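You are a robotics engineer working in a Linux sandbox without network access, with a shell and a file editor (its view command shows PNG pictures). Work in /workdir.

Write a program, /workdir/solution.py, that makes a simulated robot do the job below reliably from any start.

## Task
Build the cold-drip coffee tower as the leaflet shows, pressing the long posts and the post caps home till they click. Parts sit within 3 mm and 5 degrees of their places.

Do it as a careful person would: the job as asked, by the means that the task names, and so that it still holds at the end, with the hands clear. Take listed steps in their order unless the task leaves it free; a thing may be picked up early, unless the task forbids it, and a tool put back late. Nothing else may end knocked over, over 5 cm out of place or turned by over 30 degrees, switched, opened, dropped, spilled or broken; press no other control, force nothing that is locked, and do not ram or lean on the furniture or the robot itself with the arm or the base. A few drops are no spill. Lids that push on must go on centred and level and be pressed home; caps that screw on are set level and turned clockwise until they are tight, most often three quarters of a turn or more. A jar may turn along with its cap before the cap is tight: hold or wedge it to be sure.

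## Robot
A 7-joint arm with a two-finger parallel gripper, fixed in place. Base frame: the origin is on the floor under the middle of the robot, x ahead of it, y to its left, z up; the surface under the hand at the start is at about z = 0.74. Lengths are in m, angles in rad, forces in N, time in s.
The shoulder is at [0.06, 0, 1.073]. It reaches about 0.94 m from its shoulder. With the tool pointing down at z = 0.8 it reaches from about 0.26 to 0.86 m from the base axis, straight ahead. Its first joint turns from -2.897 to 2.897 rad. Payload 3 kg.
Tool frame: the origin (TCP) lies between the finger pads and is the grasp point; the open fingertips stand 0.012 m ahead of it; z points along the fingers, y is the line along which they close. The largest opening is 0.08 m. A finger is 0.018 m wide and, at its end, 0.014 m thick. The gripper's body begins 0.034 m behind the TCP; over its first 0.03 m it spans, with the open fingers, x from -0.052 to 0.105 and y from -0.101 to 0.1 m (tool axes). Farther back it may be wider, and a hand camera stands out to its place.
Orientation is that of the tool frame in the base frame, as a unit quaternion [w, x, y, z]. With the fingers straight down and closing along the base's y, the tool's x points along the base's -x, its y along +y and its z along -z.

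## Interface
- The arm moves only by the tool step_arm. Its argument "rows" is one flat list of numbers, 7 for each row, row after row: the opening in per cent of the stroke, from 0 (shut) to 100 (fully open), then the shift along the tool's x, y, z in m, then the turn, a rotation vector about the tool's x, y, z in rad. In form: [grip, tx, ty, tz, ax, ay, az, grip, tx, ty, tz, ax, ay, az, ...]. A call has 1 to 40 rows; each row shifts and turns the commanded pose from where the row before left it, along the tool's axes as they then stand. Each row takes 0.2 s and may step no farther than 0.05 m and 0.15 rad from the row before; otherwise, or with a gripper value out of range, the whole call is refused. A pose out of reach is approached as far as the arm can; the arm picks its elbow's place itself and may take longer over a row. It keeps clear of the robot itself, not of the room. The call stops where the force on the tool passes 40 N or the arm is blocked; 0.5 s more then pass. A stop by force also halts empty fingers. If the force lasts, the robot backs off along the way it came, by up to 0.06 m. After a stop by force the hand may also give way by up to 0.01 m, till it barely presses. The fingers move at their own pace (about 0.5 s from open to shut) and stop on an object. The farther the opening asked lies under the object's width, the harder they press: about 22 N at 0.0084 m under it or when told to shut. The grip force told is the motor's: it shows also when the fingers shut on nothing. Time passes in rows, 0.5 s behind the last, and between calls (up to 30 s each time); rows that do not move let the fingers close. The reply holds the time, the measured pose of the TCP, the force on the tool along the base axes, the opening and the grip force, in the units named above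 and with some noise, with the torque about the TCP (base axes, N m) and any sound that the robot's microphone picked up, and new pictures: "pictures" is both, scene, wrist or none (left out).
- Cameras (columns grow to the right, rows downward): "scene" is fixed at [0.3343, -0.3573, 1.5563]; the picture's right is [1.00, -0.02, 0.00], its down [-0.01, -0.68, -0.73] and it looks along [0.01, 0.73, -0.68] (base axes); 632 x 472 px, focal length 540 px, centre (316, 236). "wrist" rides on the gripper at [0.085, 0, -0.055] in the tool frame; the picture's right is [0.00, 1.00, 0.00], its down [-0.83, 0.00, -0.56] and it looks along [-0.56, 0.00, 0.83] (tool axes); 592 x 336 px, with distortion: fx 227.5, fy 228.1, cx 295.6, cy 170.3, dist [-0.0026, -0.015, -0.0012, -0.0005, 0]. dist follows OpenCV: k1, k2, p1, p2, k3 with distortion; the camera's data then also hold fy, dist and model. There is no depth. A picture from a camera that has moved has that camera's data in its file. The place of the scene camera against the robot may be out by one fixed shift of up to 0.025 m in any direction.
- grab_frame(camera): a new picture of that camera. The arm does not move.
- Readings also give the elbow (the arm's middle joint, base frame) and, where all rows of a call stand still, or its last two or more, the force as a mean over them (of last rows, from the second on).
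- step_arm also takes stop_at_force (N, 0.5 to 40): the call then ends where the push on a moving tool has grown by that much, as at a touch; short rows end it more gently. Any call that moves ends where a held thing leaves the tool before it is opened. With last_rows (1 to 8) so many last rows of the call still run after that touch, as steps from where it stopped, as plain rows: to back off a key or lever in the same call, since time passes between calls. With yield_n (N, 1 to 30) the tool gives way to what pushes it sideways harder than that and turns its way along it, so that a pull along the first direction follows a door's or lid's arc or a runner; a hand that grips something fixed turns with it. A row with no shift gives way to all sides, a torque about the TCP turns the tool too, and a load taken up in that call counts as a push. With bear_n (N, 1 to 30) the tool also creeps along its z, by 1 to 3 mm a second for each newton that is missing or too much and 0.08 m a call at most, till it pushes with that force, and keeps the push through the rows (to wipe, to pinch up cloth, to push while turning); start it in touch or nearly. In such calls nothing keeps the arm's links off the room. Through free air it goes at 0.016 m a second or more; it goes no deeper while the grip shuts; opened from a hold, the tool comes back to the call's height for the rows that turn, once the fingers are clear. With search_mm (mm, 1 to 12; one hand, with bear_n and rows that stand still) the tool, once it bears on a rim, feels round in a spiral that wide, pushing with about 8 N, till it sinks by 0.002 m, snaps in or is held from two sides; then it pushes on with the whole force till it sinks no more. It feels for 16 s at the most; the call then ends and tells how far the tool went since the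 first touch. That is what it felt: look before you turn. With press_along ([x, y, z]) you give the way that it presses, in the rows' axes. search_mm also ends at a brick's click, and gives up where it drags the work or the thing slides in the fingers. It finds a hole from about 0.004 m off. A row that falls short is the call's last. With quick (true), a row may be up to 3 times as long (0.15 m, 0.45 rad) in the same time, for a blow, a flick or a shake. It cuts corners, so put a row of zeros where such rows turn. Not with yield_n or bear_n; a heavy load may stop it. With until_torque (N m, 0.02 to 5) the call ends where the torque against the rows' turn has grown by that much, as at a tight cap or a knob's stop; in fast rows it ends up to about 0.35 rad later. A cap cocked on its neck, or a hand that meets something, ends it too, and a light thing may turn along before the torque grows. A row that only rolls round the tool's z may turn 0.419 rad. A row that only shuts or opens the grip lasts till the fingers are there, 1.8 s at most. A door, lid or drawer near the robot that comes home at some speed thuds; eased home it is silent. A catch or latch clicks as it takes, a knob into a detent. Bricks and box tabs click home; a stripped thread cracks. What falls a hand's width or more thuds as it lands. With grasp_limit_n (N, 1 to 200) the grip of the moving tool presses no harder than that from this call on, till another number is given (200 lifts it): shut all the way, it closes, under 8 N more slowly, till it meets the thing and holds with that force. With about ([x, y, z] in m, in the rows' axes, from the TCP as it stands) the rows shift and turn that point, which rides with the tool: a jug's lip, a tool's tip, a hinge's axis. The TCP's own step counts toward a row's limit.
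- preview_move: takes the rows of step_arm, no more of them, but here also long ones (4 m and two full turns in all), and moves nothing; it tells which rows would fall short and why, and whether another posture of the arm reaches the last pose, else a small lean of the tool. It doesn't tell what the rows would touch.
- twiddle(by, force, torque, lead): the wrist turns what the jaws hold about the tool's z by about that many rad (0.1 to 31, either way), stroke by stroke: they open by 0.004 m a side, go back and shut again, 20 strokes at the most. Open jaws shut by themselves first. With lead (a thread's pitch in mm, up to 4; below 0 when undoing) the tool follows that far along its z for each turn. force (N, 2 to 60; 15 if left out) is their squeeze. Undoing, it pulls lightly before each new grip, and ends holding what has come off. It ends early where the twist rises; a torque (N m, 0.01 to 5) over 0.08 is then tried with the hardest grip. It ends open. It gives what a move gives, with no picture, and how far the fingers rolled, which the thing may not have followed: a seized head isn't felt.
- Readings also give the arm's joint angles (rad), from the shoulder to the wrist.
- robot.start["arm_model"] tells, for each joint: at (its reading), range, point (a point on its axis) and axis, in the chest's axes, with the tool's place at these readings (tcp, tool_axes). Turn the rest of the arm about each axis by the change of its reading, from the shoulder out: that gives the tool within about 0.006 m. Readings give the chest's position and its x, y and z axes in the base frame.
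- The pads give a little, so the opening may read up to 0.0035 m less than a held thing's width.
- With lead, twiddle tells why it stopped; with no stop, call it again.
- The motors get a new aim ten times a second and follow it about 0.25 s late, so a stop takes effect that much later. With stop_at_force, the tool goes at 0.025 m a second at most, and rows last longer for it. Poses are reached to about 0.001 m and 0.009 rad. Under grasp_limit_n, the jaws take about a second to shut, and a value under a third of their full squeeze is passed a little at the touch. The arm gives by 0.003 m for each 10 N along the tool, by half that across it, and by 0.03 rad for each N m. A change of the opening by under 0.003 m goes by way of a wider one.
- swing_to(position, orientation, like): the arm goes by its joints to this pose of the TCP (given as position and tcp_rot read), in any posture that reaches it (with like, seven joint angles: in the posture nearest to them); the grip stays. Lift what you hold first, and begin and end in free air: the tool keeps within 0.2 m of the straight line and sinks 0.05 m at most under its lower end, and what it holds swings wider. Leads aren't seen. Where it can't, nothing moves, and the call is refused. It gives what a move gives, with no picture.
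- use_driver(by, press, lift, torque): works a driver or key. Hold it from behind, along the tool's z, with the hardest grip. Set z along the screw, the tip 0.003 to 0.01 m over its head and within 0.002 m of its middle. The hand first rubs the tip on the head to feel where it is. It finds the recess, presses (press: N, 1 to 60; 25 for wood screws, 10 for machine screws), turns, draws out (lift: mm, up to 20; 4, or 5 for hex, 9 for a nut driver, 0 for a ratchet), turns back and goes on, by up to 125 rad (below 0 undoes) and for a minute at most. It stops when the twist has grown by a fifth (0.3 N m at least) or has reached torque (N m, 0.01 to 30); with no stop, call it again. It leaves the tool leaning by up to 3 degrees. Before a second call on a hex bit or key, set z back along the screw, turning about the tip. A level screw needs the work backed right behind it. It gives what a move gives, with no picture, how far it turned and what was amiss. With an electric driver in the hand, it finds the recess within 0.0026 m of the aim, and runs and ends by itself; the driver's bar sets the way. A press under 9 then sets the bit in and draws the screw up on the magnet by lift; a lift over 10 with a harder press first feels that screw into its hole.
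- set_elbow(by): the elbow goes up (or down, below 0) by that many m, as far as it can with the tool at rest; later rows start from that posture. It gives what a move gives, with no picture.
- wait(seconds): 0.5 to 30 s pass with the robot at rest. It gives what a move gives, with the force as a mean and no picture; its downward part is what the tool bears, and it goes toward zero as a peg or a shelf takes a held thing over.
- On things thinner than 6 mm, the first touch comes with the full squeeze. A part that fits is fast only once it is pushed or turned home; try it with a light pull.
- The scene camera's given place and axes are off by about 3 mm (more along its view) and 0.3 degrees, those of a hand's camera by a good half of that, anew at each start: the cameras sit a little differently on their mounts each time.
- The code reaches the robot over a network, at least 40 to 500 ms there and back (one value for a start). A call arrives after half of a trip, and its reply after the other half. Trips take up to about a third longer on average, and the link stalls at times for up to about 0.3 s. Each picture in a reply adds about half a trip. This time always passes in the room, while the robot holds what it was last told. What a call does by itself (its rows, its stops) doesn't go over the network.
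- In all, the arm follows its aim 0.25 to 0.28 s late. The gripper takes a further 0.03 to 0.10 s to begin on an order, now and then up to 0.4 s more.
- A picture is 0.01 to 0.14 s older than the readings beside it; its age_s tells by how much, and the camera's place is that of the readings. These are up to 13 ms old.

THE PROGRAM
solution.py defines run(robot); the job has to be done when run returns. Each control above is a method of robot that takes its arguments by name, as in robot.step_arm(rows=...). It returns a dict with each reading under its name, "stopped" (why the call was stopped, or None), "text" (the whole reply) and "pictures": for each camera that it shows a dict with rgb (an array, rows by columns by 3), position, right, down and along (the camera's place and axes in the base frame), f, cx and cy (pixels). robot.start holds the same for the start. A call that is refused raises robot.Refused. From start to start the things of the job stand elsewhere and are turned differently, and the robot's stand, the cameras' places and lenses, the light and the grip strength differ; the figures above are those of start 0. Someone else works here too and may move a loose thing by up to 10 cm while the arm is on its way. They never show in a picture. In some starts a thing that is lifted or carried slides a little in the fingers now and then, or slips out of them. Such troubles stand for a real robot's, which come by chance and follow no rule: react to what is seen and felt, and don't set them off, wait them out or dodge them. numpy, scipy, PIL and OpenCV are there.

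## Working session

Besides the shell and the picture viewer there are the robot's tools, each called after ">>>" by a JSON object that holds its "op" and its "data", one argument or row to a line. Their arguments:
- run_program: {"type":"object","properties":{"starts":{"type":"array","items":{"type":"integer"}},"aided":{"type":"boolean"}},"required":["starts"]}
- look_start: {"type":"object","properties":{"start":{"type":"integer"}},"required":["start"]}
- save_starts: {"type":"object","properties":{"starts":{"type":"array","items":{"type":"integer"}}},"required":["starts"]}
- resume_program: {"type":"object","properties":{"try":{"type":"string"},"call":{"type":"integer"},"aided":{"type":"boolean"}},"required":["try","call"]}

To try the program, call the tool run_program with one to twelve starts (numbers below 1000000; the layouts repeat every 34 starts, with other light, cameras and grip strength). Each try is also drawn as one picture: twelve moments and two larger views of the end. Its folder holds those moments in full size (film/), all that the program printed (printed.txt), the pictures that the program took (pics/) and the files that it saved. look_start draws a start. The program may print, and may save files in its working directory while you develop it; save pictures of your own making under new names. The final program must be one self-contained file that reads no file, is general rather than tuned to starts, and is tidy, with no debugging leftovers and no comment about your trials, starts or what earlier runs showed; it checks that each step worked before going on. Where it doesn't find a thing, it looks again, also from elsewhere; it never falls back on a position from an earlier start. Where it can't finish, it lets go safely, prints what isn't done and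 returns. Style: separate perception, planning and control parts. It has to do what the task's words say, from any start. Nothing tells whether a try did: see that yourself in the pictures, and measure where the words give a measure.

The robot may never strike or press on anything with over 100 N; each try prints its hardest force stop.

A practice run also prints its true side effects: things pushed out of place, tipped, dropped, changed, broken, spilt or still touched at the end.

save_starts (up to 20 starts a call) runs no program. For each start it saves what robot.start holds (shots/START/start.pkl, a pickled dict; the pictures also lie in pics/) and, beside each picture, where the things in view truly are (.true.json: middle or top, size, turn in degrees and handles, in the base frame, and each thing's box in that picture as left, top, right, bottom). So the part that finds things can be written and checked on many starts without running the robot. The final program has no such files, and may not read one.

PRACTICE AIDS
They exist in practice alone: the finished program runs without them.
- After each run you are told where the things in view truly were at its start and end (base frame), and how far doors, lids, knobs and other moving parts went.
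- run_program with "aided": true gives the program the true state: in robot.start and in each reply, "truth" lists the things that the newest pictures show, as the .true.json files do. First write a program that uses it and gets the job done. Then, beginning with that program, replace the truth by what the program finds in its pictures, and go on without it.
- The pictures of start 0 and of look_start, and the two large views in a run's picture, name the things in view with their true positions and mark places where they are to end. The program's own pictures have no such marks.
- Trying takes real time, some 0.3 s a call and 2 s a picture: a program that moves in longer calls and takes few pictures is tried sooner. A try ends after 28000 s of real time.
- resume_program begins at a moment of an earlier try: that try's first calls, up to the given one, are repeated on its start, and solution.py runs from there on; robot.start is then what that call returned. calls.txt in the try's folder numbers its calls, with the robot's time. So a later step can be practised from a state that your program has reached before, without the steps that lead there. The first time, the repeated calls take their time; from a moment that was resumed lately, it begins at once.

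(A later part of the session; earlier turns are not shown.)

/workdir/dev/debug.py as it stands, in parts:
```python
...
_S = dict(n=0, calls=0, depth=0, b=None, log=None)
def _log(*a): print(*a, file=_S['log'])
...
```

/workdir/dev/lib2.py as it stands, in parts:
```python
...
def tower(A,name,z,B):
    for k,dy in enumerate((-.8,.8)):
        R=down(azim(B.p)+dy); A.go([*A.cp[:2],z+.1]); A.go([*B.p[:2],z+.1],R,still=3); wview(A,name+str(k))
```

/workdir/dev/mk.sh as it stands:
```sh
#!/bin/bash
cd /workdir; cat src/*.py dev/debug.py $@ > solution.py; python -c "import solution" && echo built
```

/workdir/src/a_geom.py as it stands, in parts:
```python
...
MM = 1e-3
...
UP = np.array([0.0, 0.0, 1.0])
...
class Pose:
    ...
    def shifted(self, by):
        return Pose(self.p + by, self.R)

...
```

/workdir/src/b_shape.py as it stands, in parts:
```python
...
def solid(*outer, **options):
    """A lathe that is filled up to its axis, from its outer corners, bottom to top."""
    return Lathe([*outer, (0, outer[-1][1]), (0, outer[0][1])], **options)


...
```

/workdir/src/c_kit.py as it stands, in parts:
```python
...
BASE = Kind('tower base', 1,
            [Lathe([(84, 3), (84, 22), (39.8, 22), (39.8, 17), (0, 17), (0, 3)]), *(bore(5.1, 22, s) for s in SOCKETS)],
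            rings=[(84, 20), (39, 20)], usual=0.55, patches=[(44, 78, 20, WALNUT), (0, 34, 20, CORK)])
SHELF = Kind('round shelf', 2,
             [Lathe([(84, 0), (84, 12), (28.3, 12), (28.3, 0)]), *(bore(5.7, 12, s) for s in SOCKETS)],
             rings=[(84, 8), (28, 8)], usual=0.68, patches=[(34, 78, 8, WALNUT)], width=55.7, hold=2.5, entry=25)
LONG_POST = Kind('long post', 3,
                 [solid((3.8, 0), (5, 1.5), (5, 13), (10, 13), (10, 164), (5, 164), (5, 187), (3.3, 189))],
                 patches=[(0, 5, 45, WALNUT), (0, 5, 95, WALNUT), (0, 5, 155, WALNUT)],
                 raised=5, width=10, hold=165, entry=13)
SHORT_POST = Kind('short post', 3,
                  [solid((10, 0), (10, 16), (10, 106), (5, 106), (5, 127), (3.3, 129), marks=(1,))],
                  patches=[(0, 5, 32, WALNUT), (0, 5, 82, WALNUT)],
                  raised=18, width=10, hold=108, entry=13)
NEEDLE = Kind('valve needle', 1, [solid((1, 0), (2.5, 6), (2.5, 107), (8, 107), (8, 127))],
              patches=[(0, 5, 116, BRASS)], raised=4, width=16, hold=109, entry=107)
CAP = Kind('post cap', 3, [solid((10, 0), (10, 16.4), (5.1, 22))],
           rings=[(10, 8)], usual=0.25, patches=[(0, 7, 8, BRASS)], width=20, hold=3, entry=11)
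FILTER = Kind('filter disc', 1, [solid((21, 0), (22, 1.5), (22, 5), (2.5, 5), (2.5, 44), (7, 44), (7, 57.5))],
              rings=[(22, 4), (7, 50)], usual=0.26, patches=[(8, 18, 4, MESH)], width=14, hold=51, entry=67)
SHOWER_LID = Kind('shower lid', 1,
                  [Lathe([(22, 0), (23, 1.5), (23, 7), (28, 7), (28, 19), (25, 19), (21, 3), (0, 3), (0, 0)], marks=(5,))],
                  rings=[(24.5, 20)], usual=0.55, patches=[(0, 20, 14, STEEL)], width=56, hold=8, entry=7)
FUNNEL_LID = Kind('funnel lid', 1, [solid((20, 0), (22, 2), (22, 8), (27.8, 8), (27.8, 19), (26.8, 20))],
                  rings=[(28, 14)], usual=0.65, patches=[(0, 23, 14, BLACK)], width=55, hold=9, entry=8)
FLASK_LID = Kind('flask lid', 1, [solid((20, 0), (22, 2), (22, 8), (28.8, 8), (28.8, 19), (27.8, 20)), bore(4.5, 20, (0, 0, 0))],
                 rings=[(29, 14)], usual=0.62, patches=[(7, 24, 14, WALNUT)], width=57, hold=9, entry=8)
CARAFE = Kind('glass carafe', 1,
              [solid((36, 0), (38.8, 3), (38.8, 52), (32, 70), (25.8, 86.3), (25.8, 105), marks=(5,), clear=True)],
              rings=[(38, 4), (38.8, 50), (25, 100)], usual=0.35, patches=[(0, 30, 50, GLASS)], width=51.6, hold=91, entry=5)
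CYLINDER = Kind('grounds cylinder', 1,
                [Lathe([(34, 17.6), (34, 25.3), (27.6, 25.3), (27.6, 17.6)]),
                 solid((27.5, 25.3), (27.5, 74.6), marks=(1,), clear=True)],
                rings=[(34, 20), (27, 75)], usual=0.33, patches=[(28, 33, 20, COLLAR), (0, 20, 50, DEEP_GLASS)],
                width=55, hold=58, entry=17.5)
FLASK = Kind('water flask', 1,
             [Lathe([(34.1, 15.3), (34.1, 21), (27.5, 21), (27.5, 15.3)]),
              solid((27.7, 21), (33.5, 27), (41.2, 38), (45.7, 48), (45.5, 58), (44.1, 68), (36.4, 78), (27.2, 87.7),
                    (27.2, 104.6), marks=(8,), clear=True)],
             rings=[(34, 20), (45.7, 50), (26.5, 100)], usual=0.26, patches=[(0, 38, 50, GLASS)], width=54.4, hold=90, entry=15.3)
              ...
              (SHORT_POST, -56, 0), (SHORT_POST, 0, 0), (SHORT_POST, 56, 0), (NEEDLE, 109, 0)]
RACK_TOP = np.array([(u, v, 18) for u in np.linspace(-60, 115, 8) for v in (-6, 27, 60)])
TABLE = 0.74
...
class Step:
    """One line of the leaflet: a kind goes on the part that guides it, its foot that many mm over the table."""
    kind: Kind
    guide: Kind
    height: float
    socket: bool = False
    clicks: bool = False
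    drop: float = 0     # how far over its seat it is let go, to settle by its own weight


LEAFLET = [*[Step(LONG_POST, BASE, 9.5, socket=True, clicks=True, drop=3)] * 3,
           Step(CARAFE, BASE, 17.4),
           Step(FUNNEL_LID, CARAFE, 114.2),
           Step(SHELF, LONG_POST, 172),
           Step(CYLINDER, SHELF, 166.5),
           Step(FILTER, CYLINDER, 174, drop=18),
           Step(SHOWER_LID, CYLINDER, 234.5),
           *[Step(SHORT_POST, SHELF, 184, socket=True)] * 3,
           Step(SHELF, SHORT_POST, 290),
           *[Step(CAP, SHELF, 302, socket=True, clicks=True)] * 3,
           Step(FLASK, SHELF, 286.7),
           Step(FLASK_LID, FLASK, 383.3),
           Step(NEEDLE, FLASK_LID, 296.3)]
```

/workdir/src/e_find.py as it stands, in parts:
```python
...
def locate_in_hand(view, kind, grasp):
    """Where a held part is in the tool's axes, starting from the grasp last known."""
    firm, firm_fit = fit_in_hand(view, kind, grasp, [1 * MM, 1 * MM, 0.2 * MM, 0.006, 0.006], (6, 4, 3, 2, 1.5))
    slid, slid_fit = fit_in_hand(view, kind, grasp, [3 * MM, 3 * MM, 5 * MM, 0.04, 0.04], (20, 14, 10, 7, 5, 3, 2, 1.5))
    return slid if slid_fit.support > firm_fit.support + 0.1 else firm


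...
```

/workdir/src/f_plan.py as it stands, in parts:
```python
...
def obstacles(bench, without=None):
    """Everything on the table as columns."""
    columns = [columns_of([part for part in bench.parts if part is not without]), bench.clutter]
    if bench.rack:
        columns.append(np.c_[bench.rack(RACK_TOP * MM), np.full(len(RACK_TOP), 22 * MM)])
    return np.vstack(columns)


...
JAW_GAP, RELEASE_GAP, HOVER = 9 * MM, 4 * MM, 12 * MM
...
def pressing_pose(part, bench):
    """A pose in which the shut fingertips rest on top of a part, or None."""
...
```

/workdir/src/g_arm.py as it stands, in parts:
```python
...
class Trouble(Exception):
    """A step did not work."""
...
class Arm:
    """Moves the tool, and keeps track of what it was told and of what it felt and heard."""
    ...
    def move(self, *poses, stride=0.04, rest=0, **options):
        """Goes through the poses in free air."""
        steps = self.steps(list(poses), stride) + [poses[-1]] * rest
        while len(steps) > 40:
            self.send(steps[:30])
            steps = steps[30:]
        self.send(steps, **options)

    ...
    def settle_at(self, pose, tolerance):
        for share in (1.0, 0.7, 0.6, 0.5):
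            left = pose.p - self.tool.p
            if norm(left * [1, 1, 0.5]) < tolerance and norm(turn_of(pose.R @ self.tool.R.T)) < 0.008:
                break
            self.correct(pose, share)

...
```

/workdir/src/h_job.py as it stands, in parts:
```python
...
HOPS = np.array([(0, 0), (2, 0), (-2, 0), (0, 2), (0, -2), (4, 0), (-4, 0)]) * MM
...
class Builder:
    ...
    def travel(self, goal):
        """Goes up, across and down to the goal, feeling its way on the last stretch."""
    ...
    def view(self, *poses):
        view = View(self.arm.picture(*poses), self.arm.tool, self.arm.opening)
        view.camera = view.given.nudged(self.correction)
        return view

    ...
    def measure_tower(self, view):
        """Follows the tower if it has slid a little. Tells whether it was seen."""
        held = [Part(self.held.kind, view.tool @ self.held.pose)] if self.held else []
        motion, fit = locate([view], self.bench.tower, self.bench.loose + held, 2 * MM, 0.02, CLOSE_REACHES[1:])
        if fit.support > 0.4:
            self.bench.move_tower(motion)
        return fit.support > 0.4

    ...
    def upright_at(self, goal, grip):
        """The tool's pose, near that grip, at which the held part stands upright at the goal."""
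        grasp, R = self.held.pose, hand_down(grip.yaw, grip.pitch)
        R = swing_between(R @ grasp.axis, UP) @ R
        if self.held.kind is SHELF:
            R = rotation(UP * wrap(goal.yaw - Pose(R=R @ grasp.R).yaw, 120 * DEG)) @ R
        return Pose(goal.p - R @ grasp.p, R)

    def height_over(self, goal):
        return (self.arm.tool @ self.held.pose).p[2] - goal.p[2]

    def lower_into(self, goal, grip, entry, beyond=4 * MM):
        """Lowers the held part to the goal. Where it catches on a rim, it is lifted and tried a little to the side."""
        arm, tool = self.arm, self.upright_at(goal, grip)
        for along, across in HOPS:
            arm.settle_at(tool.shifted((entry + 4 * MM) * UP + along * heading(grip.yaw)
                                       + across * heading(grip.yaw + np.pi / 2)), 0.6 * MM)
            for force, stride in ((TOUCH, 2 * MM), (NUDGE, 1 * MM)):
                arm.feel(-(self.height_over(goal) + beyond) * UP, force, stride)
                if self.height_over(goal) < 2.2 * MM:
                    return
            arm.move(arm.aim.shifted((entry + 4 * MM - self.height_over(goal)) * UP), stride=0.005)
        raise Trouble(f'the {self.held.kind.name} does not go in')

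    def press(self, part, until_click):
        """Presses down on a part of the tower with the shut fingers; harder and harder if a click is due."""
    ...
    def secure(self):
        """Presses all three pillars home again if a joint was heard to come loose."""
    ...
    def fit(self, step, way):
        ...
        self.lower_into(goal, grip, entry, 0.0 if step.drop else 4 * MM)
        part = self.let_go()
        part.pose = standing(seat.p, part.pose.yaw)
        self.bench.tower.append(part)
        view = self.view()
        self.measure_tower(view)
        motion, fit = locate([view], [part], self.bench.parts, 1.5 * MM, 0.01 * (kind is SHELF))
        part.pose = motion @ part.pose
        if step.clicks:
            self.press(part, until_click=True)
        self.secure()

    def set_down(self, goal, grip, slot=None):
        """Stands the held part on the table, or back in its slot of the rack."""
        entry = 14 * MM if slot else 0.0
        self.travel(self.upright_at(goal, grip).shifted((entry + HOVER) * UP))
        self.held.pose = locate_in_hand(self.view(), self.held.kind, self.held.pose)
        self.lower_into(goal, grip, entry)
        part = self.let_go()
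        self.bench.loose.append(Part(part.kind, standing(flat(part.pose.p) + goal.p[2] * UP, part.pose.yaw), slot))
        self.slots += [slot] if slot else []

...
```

```bash
cd /workdir; python - <<'EOF'
def sub(f,a,b):
    s=open(f).read(); assert s.count(a)==1,(f,a,s.count(a)); open(f,'w').write(s.replace(a,b))
f='src/c_kit.py'
sub(f,"[solid((1, 0), (2.5, 6), (2.5, 107), (8, 107), (8, 127))]","[solid((0.5, 0), (3, 9), (3, 109), (8, 109), (8, 126.5), (7, 127.5))]")
sub(f,"raised=4, width=16, hold=109, entry=107)","raised=4, width=16, hold=111, entry=107)")
sub(f,"    drop: float = 0     # how","    drop: float = 1.5   # how")
s=open(f).read(); i=s.index("LEAFLET = ")
s=s[:i]+'''LEAFLET = [*[Step(LONG_POST, BASE, 9.5, socket=True, clicks=True, drop=3)] * 3,
           Step(CARAFE, BASE, 17.2),
           Step(FUNNEL_LID, CARAFE, 114.2),
           Step(SHELF, LONG_POST, 172.5),
           Step(CYLINDER, SHELF, 166.5),
           Step(FILTER, CYLINDER, 174, drop=18),
           Step(SHOWER_LID, CYLINDER, 234.5),
           *[Step(SHORT_POST, SHELF, 184.2, socket=True)] * 3,
           Step(SHELF, SHORT_POST, 289.8),
           *[Step(CAP, SHELF, 301.5, socket=True, clicks=True, drop=0)] * 3,
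           Step(FLASK, SHELF, 285.7),
           Step(FLASK_LID, FLASK, 382.3),
           Step(NEEDLE, FLASK_LID, 295)]
'''
open(f,'w').write(s)
sub(f,"RACK_TOP = np.array([(u, v, 18) for u in np.linspace(-60, 115, 8) for v in (-6, 27, 60)])","RACK_TOP = np.array([(u, v, 18, 22) for u in np.linspace(-60, 115, 8) for v in (-6, 27, 60)] + [(109, 0, 52, 9)])")
sub('src/f_plan.py',"np.c_[bench.rack(RACK_TOP * MM), np.full(len(RACK_TOP), 22 * MM)]","np.c_[bench.rack(RACK_TOP[:, :3] * MM), RACK_TOP[:, 3] * MM]")
f='src/h_job.py'
sub(f,"""        arm, tool = self.arm, self.upright_at(goal, grip)
        for along, across in HOPS:
""","""        arm = self.arm
        for along, across in HOPS:
            self.held.pose = locate_in_hand(self.view(), self.held.kind, self.held.pose)
            tool = self.upright_at(goal, grip)
""")
sub(f,"< 2.2 * MM:","< 1.6 * MM:")
sub(f,"""            arm.move(arm.aim.shifted((entry + 4 * MM - self.height_over(goal)) * UP), stride=0.005)""","""            arm.move(arm.aim.shifted((entry + HOVER - self.height_over(goal)) * UP), stride=0.005, rest=2)""")
sub(f,"""        if step.clicks:
            self.press(part, until_click=True)
        self.secure()
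""","""        if step.clicks and 'snap' not in arm.heard:
            self.press(part, until_click=True)
""")
sub(f,"        self.held.pose = locate_in_hand(self.view(), self.held.kind, self.held.pose)\n        self.lower_into(goal, grip, entry)\n","        self.lower_into(goal, grip, entry)\n")
EOF
cat > /tmp/exp.py <<'EOF'

_S['net'] = 0
_n2 = Arm.note
def _nn(self, reply):
    _n2(self, reply)
    for l in reply['text'].splitlines():
        if l.startswith('heard:'): _S['net'] += l.count('snap') - l.count('pop'); _log('        ', l, 'net', _S['net'])
Arm.note = _nn
_fit = Builder.fit
def _f(b, step, way):
    _fit(b, step, way)
    arm = b.arm
    if len(b.bench.tower) < 7: return
    def ramp(tag, d, limit, most, until=None):
        out = []; n = 0
        for k in range(most):
            arm.move(arm.aim.shifted(d * .5 * MM), rest=4); n += 1
            out.append('%.1f' % -(arm.force @ d))
            if abs(arm.force @ d) > limit or _S['net'] == until: break
        _log(tag, 'in', *out); out = []
        for k in range(n):
            arm.move(arm.aim.shifted(-d * .5 * MM), rest=4); out.append('%.1f' % -(arm.force @ d))
            if k > 1 and abs(arm.force @ d) < .4: arm.move(arm.aim.shifted(-d * .5 * MM * (n - k - 1)), rest=1); break
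        _log(tag, 'out', *out, 'net', _S['net'])
    def goto(post, jaws, down):
        tool = pressing_pose(post, b.bench); arm.jaws = jaws
        b.travel(tool.shifted(8 * MM * UP)); arm.move(tool.shifted(-down * UP), stride=.004); arm.settle_at(tool.shifted(-down * UP), .6 * MM); return tool
    for rnd, post in enumerate(b.bench.tower[1:4]):
        b.measure_tower(b.view())
        if _S['net'] == 3:
            tool = goto(post, 15 * MM, 9 * MM)
            ramp('side%d' % rnd, tool.R[:, 1], 9, 14, 2)
            arm.move(tool.shifted(30 * MM * UP))
        b.measure_tower(b.view())
        for i, p in enumerate(b.bench.tower[1:4]):
            if _S['net'] == 3 and (rnd or i): break
            tool = goto(p, 0, -1.5 * MM)
            ramp('press%d' % i, -UP, 20, 22)
            arm.move(tool.shifted(30 * MM * UP))
    raise Trouble('experiment over')
Builder.fit = _f
EOF
dev/mk.sh /tmp/exp.py
```

```text
built
```

>>> {"op": "run_program", "data": {
  "starts": [1,13,20]
}}

```text
start 1: the program ran to its end; ended at 829 s after 382 calls; force stops 0; side effects: none; picture: runs/026_start1/film.png
truly, at the start (base frame, m): tower base middle [0.37, 0.499, 0.751], turned 149.0 degrees; short post middle [0.526, 0.299, 0.822], turned -6.0 degrees; short post middle [0.581, 0.293, 0.822], turned -6.0 degrees; short post middle [0.637, 0.287, 0.822], turned -6.0 degrees; round shelf middle [0.219, 0.679, 0.746], turned -42.0 degrees; round shelf middle [-0.066, 0.718, 0.746], turned -133.0 degrees; glass carafe middle [0.311, 0.264, 0.792], turned 44.0 degrees; funnel lid middle [0.177, 0.394, 0.75], turned 175.0 degrees; grounds cylinder middle [0.436, 0.229, 0.777], turned -66.0 degrees; filter disc middle [0.164, 0.532, 0.769], turned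 -115.0 degrees; shower lid middle [0.061, 0.59, 0.749], turned 150.0 degrees; water flask middle [0.561, 0.073, 0.792], turned -162.0 degrees; flask lid middle [0.058, 0.795, 0.75], turned 57.0 degrees; valve needle middle [0.69, 0.282, 0.807], turned -6.0 degrees; long post middle [0.549, 0.353, 0.839], turned -6.0 degrees; post cap middle [0.382, 0.296, 0.751], turned 160.0 degrees
truly, at the end (base frame, m): tower base middle [0.37, 0.499, 0.751], turned 148.0 degrees; short post middle [0.526, 0.299, 0.822], turned -6.0 degrees; short post middle [0.581, 0.293, 0.822], turned -6.0 degrees; short post middle [0.637, 0.287, 0.822], turned -6.0 degrees; round shelf middle [0.37, 0.499, 0.918], turned 28.0 degrees; round shelf middle [-0.066, 0.718, 0.746], turned -133.0 degrees; glass carafe middle [0.369, 0.499, 0.809], turned -7.0 degrees; grounds cylinder middle [0.436, 0.229, 0.777], turned -66.0 degrees; filter disc middle [0.164, 0.532, 0.769], turned -115.0 degrees; shower lid middle [0.061, 0.59, 0.749], turned 150.0 degrees; water flask middle [0.561, 0.073, 0.792], turned -162.0 degrees; flask lid middle [0.058, 0.795, 0.75], turned 57.0 degrees; valve needle middle [0.69, 0.282, 0.807], turned -6.0 degrees; long post middle [0.436, 0.497, 0.844], turned 17.0 degrees; post cap middle [0.382, 0.296, 0.751], turned 160.0 degrees; long post middle [0.339, 0.558, 0.844], turned 67.0 degrees
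Not done: experiment over

start 13: the program ran to its end; ended at 278 s after 101 calls; force stops 0; side effects: drip long1 is still touched; picture: runs/026_start13/film.png
truly, at the start (base frame, m): tower base middle [0.461, -0.455, 0.751], turned -63.0 degrees; short post middle [0.31, -0.622, 0.822], turned -134.0 degrees; short post middle [0.271, -0.662, 0.822], turned -134.0 degrees; short post middle [0.232, -0.703, 0.822], turned -134.0 degrees; round shelf middle [0.591, -0.293, 0.746], turned -135.0 degrees; round shelf middle [0.702, -0.052, 0.746], turned -48.0 degrees; glass carafe middle [0.235, -0.504, 0.792], turned 168.0 degrees; funnel lid middle [0.257, -0.358, 0.75], turned -17.0 degrees; grounds cylinder middle [0.154, -0.41, 0.777], turned 140.0 degrees; filter disc middle [0.315, -0.221, 0.769], turned -152.0 degrees; shower lid middle [0.526, -0.163, 0.749], turned 118.0 degrees; water flask middle [0.074, -0.66, 0.792], turned -175.0 degrees; flask lid middle [0.822, -0.139, 0.75], turned -165.0 degrees; valve needle middle [0.195, -0.741, 0.807], turned -134.0 degrees; long post middle [0.338, -0.674, 0.839], turned -134.0 degrees; post cap middle [0.35, -0.325, 0.751], turned 56.0 degrees
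truly, at the end (base frame, m): tower base middle [0.461, -0.455, 0.751], turned -63.0 degrees; short post middle [0.31, -0.622, 0.822], turned -134.0 degrees; short post middle [0.271, -0.662, 0.822], turned -134.0 degrees; short post middle [0.232, -0.703, 0.822], turned -134.0 degrees; round shelf middle [0.591, -0.293, 0.746], turned -135.0 degrees; round shelf middle [0.702, -0.052, 0.746], turned -48.0 degrees; glass carafe middle [0.235, -0.504, 0.792], turned 168.0 degrees; funnel lid middle [0.257, -0.358, 0.75], turned -17.0 degrees; grounds cylinder middle [0.154, -0.41, 0.777], turned 140.0 degrees; filter disc middle [0.315, -0.221, 0.769], turned -152.0 degrees; shower lid middle [0.526, -0.163, 0.749], turned 118.0 degrees; water flask middle [0.074, -0.66, 0.792], turned -175.0 degrees; flask lid middle [0.822, -0.139, 0.75], turned -165.0 degrees; valve needle middle [0.195, -0.741, 0.807], turned -134.0 degrees; long post middle [0.458, -0.52, 0.844], turned -83.0 degrees; post cap middle [0.35, -0.325, 0.751], turned 56.0 degrees
Not done: the long post does not go in

start 20: the program ran to its end; ended at 942 s after 424 calls; force stops 0; side effects: none; picture: runs/026_start20/film.png
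truly, at the start (base frame, m): tower base middle [0.486, 0.539, 0.751], turned -46.0 degrees; short post middle [0.613, 0.343, 0.822], turned -10.0 degrees; short post middle [0.669, 0.334, 0.822], turned -10.0 degrees; short post middle [0.724, 0.325, 0.822], turned -10.0 degrees; round shelf middle [0.311, 0.644, 0.746], turned -47.0 degrees; round shelf middle [0.005, 0.711, 0.746], turned -39.0 degrees; glass carafe middle [0.538, 0.288, 0.792], turned 128.0 degrees; funnel lid middle [0.12, 0.609, 0.75], turned -34.0 degrees; grounds cylinder middle [0.343, 0.3, 0.777], turned 179.0 degrees; filter disc middle [0.239, 0.533, 0.769], turned -49.0 degrees; shower lid middle [0.108, 0.5, 0.749], turned 113.0 degrees; water flask middle [0.641, 0.082, 0.792], turned -41.0 degrees; flask lid middle [0.214, 0.796, 0.75], turned 72.0 degrees; valve needle middle [0.776, 0.316, 0.807], turned -10.0 degrees; long post middle [0.64, 0.396, 0.839], turned -10.0 degrees; post cap middle [0.366, 0.45, 0.751], turned 155.0 degrees
truly, at the end (base frame, m): tower base middle [0.486, 0.54, 0.751], turned -46.0 degrees; short post middle [0.613, 0.343, 0.822], turned -10.0 degrees; short post middle [0.669, 0.334, 0.822], turned -10.0 degrees; short post middle [0.724, 0.325, 0.822], turned -10.0 degrees; round shelf middle [0.486, 0.541, 0.918], turned -46.0 degrees; round shelf middle [0.005, 0.711, 0.746], turned -39.0 degrees; glass carafe middle [0.486, 0.54, 0.809], turned 175.0 degrees; funnel lid middle [0.487, 0.541, 0.864], turned -101.0 degrees; grounds cylinder middle [0.343, 0.3, 0.777], turned 179.0 degrees; filter disc middle [0.239, 0.533, 0.769], turned -49.0 degrees; shower lid middle [0.108, 0.5, 0.749], turned 113.0 degrees; water flask middle [0.641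, 0.082, 0.792], turned -41.0 degrees; flask lid middle [0.214, 0.796, 0.75], turned 72.0 degrees; valve needle middle [0.776, 0.316, 0.807], turned -10.0 degrees; long post middle [0.533, 0.586, 0.844], turned 23.0 degrees; post cap middle [0.366, 0.45, 0.751], turned 155.0 degrees
Not done: experiment over
```

```bash
cd /workdir; for s in 1 20; do echo == $s; grep -A200 "TAKE round" runs/026_start$s/log.txt | grep -E "feel|HEARD|^side|^press|inhand firm" | cut -c1-170; done; echo == 13; awk '/TAKE/{n++} n==2' runs/026_start13/log.txt | grep -v "settle" | cut -c1-150 | head -36
```

```text
== 1
    v46 inhand firm [ 0.3  0.1  0.6 -2.  -0.4 11.7] foot [-0.9  0.2 -0.7] sup 0.89 n 370 w 55.4
    v47 inhand firm [-1.1  0.1 -0.1  1.1 -0.1  0.1] foot [ 1.1 -0.3  0.1] sup 0.96 n 371 w 55.4
    v48 inhand firm [-0.1 -0.   0.1 -3.  -0.7 -0.8] foot [ 0.1 -0.1 -0.2] sup 0.93 n 370 w 55.4
    feel -28 mm 3.5 N free F [ 1.  -2.  -1.7] w 55.4 foot [371.4 500.4 173.9]
side0 in -0.1 -0.0 -0.1 0.1 0.2 0.2 0.2 2.5 2.4 3.9 3.8 4.8 4.9 5.5
side0 out 5.6 4.1 4.2 3.7 3.4 2.3 0.7 0.3 net 3
press0 in 0.2 0.2 0.3 0.2 2.6 4.3 6.2 6.2 8.3 9.0 9.6 9.6 11.9 13.5 13.4 13.7 15.1 15.1 16.8 18.3 18.4 18.5
press0 out 18.7 16.9 16.9 16.7 14.8 13.5 13.7 12.9 10.9 9.8 7.7 7.7 7.4 6.2 6.0 3.8 4.2 4.2 2.6 0.5 -0.1 net 3
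      HEARD ['pop'] call 249 F [ 0.3 -0.1  0.2] z 202.1
side1 in -0.1 -0.0 0.0 -0.2 0.2 0.3
side1 out 0.2 -0.2 0.1 net 2
press0 in 0.1 -0.0 0.1 1.7 2.7 2.8 4.6 6.4 6.5 8.3 8.4 10.1 10.4 10.0 12.1 12.1 13.7 15.3 15.1 17.1 16.8 18.5
press0 out 16.7 17.1 15.3 15.6 13.6 13.3 11.7 12.0 9.4 8.2 8.0 8.3 6.6 6.3 4.7 4.3 2.7 3.2 0.2 net 2
      HEARD ['snap'] call 318 F [-0.6  0.3  4.7] z 210.4
press1 in -0.1 0.1 -0.1 0.1 0.0 2.4 2.6 2.5 4.7 6.3 6.4 6.4 8.4 8.2 10.3 10.2 12.1 13.8 14.7 15.6 17.5 17.4
press1 out 17.1 17.0 15.3 13.9 13.3 11.9 11.7 9.9 8.5 8.2 6.2 6.0 6.1 4.6 4.4 3.0 2.8 0.4 0.2 net 3
side2 in 0.2 -0.1 -0.0 -0.0 -0.1 -0.2 1.5 2.7 3.0 3.9 3.8 4.5 4.1 4.1
side2 out 3.3 3.4 0.9 0.7 -0.0 net 3
== 20
    v48 inhand firm [ -0.5   0.7   0.5  -3.6  -3.4 -20.3] foot [ 1.8  0.4 -0.6] sup 0.83 n 332 w 55.9
    v49 inhand firm [0.1 0.3 0.1 0.9 1.4 0.8] foot [-0.   0.3 -0.1] sup 0.92 n 329 w 55.9
    v50 inhand firm [ 0.1 -0.4  0.   1.1  0.4 -0.1] foot [-0.2 -0.4  0. ] sup 0.94 n 330 w 55.9
    feel -28 mm 3.5 N free F [ 0.3 -0.4 -1.4] w 55.9 foot [485.6 539.2 173.1]
side0 in -0.1 -0.2 -0.2 -0.1 0.3 0.3 1.6 2.2 2.9 2.8 4.4 4.1 4.2 4.3
side0 out 4.1 3.5 1.4 1.1 0.7 0.3 net 3
press0 in -0.1 0.2 -0.1 -0.0 0.2 0.1 1.9 2.6 4.1 4.0 4.1 5.4 5.5 7.1 7.0 8.1 8.6 9.7 9.8 11.3 11.3 12.7
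press0 out 11.2 11.3 10.0 9.9 8.3 8.2 7.2 7.0 5.8 5.5 4.2 4.2 4.2 2.7 3.1 0.6 0.3 net 3
side1 in -0.1 0.1 -0.2 0.3 0.1 1.8 3.0 3.0 4.3 4.3 5.6 5.9 5.7 6.2
side1 out 5.5 5.2 4.6 5.0 3.3 3.0 3.3 1.0 1.0 0.2 net 3
      HEARD ['pop'] call 275 F [ 0.1 -0.1  0.1] z 201.9
side2 in -0.1 0.1 0.0 -0.2 0.1 0.1
side2 out -0.1 0.2 -0.2 net 2
press0 in 0.2 -0.1 -0.1 -0.0 0.3 0.1 2.2 2.8 4.1 4.1 5.6 5.5 5.5 7.2 7.0 8.6 10.0 10.0 11.4 11.4 11.8 13.0
press0 out 11.3 11.6 11.7 10.1 10.0 8.1 8.4 7.1 7.1 5.5 5.7 4.3 4.4 2.8 2.5 0.4 0.4 net 2
press1 in 0.3 -0.0 1.1 1.6 2.2 2.2 4.4 4.2 6.0 7.7 7.8 7.5 9.6 9.7 11.4 13.3 13.1 14.7 14.8 14.8 16.4 16.3
press1 out 16.4 16.6 14.6 14.6 14.5 13.1 11.7 11.4 9.4 9.7 7.8 8.1 6.2 6.0 4.7 4.5 2.8 2.8 0.6 0.0 net 2
      HEARD ['snap'] call 380 F [-0.2  0.7 -0.1] z 210.3
press2 in 0.2 0.1 -0.1 1.7 2.3 2.5 4.2 4.0 6.0 8.0 8.1 9.7 9.5 11.5 11.6 13.3 13.3 14.8 15.0 14.9 16.7 16.8
      HEARD ['pop'] call 421 F [ 0.1 -0.7  2.5] z 210.2
press2 out 16.7 16.6 14.5 14.4 14.3 12.5 10.6 10.8 9.1 9.3 7.8 7.7 6.2 6.0 4.4 4.6 2.9 2.5 0.4 net 2
== 13
TAKE long post call 46 t 176 at [ 295.8 -718.4] pitch 0 turn -32->-30 side 0 cost 1.5 goal [ 520.2 -426.1   12.5]
    v25 locate long post [ 0.1 -0.3  0. ] sup 0.78 n 86
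    v26 inhand firm [-0.1  0.8  0.  -2.2 -0.4  0. ] foot [-0.1  0.4 -0. ] sup 0.94 n 77 w 9.4
    v26 inhand slid [-0.4  0.7  0.2 -2.7 -1.   0. ] foot [ 0.   0.3 -0.2] sup 0.94 n 78 w 9.4
    v27 inhand firm [ 0.2 -0.7 -0.  -5.4 -0.1 -0. ] foot [ 0.7 -1.5  0. ] sup 0.78 n 82 w 9.4
    v27 inhand slid [  1.2  -0.1  -0.6 -22.8  34.5  -0. ] foot [ 6.3 -1.1  0.4] sup 0.78 n 86 w 9.4
    v27 locate tower2 [-0.1  0.   2.1] sup 0.91 n 301
    feel -8 mm 3.5 N free F [-0.9  0.  -0.2] w 9.4 foot [ 519.1 -424.7   34.7]
    v28 inhand firm [-0.1 -0.4 -0.  -1.1  3.2 -0. ] foot [ 0.9 -0.1 -0. ] sup 0.79 n 84 w 9.4
    v28 inhand slid [ 1.2  0.4 -0.8 -8.  17.7  0. ] foot [2.2 0.1 0.8] sup 0.80 n 88 w 9.4
    feel -14 mm 3.5 N touch F [0.5 0.7 0.9] w 9.4 foot [ 520.  -427.4   22.1]
    feel -10 mm 8.0 N touch F [ 0.2  0.4 -0.5] w 9.4 foot [ 520.4 -426.7   21.7]
    v29 inhand firm [ 0.2 -0.1  0.   0.4  0.2  0. ] foot [-0.2 -0.1 -0. ] sup 0.77 n 86 w 9.4
    v29 inhand slid [  1.1   0.4  -0.5 -14.3  29.    0. ] foot [4.5 0.2 0.4] sup 0.80 n 90 w 9.4
    feel -14 mm 3.5 N touch F [ 0.1  0.1 -0.7] w 9.4 foot [ 520.  -428.3   22.3]
    feel -10 mm 8.0 N touch F [-0.3  0.6  0.7] w 9.4 foot [ 520.3 -428.    21.6]
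    v30 inhand firm [ 0.2  0.4  0.  -2.   1.2  0. ] foot [-0.  0. -0.] sup 0.82 n 88 w 9.4
    v30 inhand slid [  0.9   1.   -0.3 -19.2  28.7   0. ] foot [ 4.8 -0.   0.2] sup 0.84 n 90 w 9.4
    feel -15 mm 3.5 N touch F [ 0.  -0.5 -0.4] w 9.4 foot [ 519.9 -424.3   22.3]
    feel -10 mm 8.0 N touch F [-0.7  0.3  0.8] w 9.4 foot [ 519.8 -425.1   22.2]
    v31 inhand firm [ 0.  -0.1  0.  -1.6  0.   0. ] foot [ 0.2 -0.3 -0. ] sup 0.67 n 88 w 9.4
    v31 inhand slid [  0.8   0.6  -0.5 -12.3  16.6   0. ] foot [ 2.6 -0.3  0.4] sup 0.81 n 88 w 9.4
    feel -14 mm 3.5 N touch F [-0.7 -0.3  0.8] w 9.4 foot [ 521.2 -425.7   20.6]
    feel -8 mm 8.0 N touch F [-0.6 -0.4  0.2] w 9.4 foot [ 521.2 -425.5   20.3]
    v32 inhand firm [-0.4 -0.3 -0.  -1.   3.6 -0. ] foot [ 1.2  0.1 -0. ] sup 0.81 n 88 w 9.4
    v32 inhand slid [ 0.6  0.4 -0.6 -8.7 15.4  0. ] foot [2.4 0.1 0.5] sup 0.80 n 90 w 9.4
    feel -14 mm 3.5 N touch F [-0.2  0.6  0.2] w 9.4 foot [ 517.8 -427.7   21.7]
    feel -9 mm 8.0 N touch F [-0.3 -1.1  1. ] w 9.4 foot [ 518.1 -428.3   21.7]
    v33 inhand firm [-0.1  0.3  0.  -0.3  1.2  0. ] foot [ 0.2  0.4 -0. ] sup 0.87 n 79 w 9.4
    v33 inhand slid [  0.5   0.7  -0.2 -14.7  29.3   0. ] foot [5.  0.7 0. ] sup 0.88 n 82 w 9.4
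    feel -14 mm 3.5 N touch F [-0.5  0.1  0.4] w 9.4 foot [ 520.7 -430.6   21.7]
    feel -9 mm 8.0 N touch F [ 0.3 -0.4  0.4] w 9.4 foot [ 520.5 -431.1   21.7]
    v34 inhand firm [ 0.2 -0.   0.  -3.4  1.8 -0. ] foot [ 0.4 -0.5 -0.1] sup 0.84 n 82 w 9.4
    v34 inhand slid [  0.8   0.3  -0.1 -22.8  38.2  -0. ] foot [ 7.  -0.2 -0.3] sup 0.87 n 86 w 9.4
    feel -15 mm 3.5 N touch F [-0.6 -0.4  0.3] w 9.4 foot [ 519.8 -421.9   21.7]
    feel -9 mm 8.0 N touch F [0.1 0.  0.5] w 9.4 foot [ 520.5 -421.9   21.6]
```

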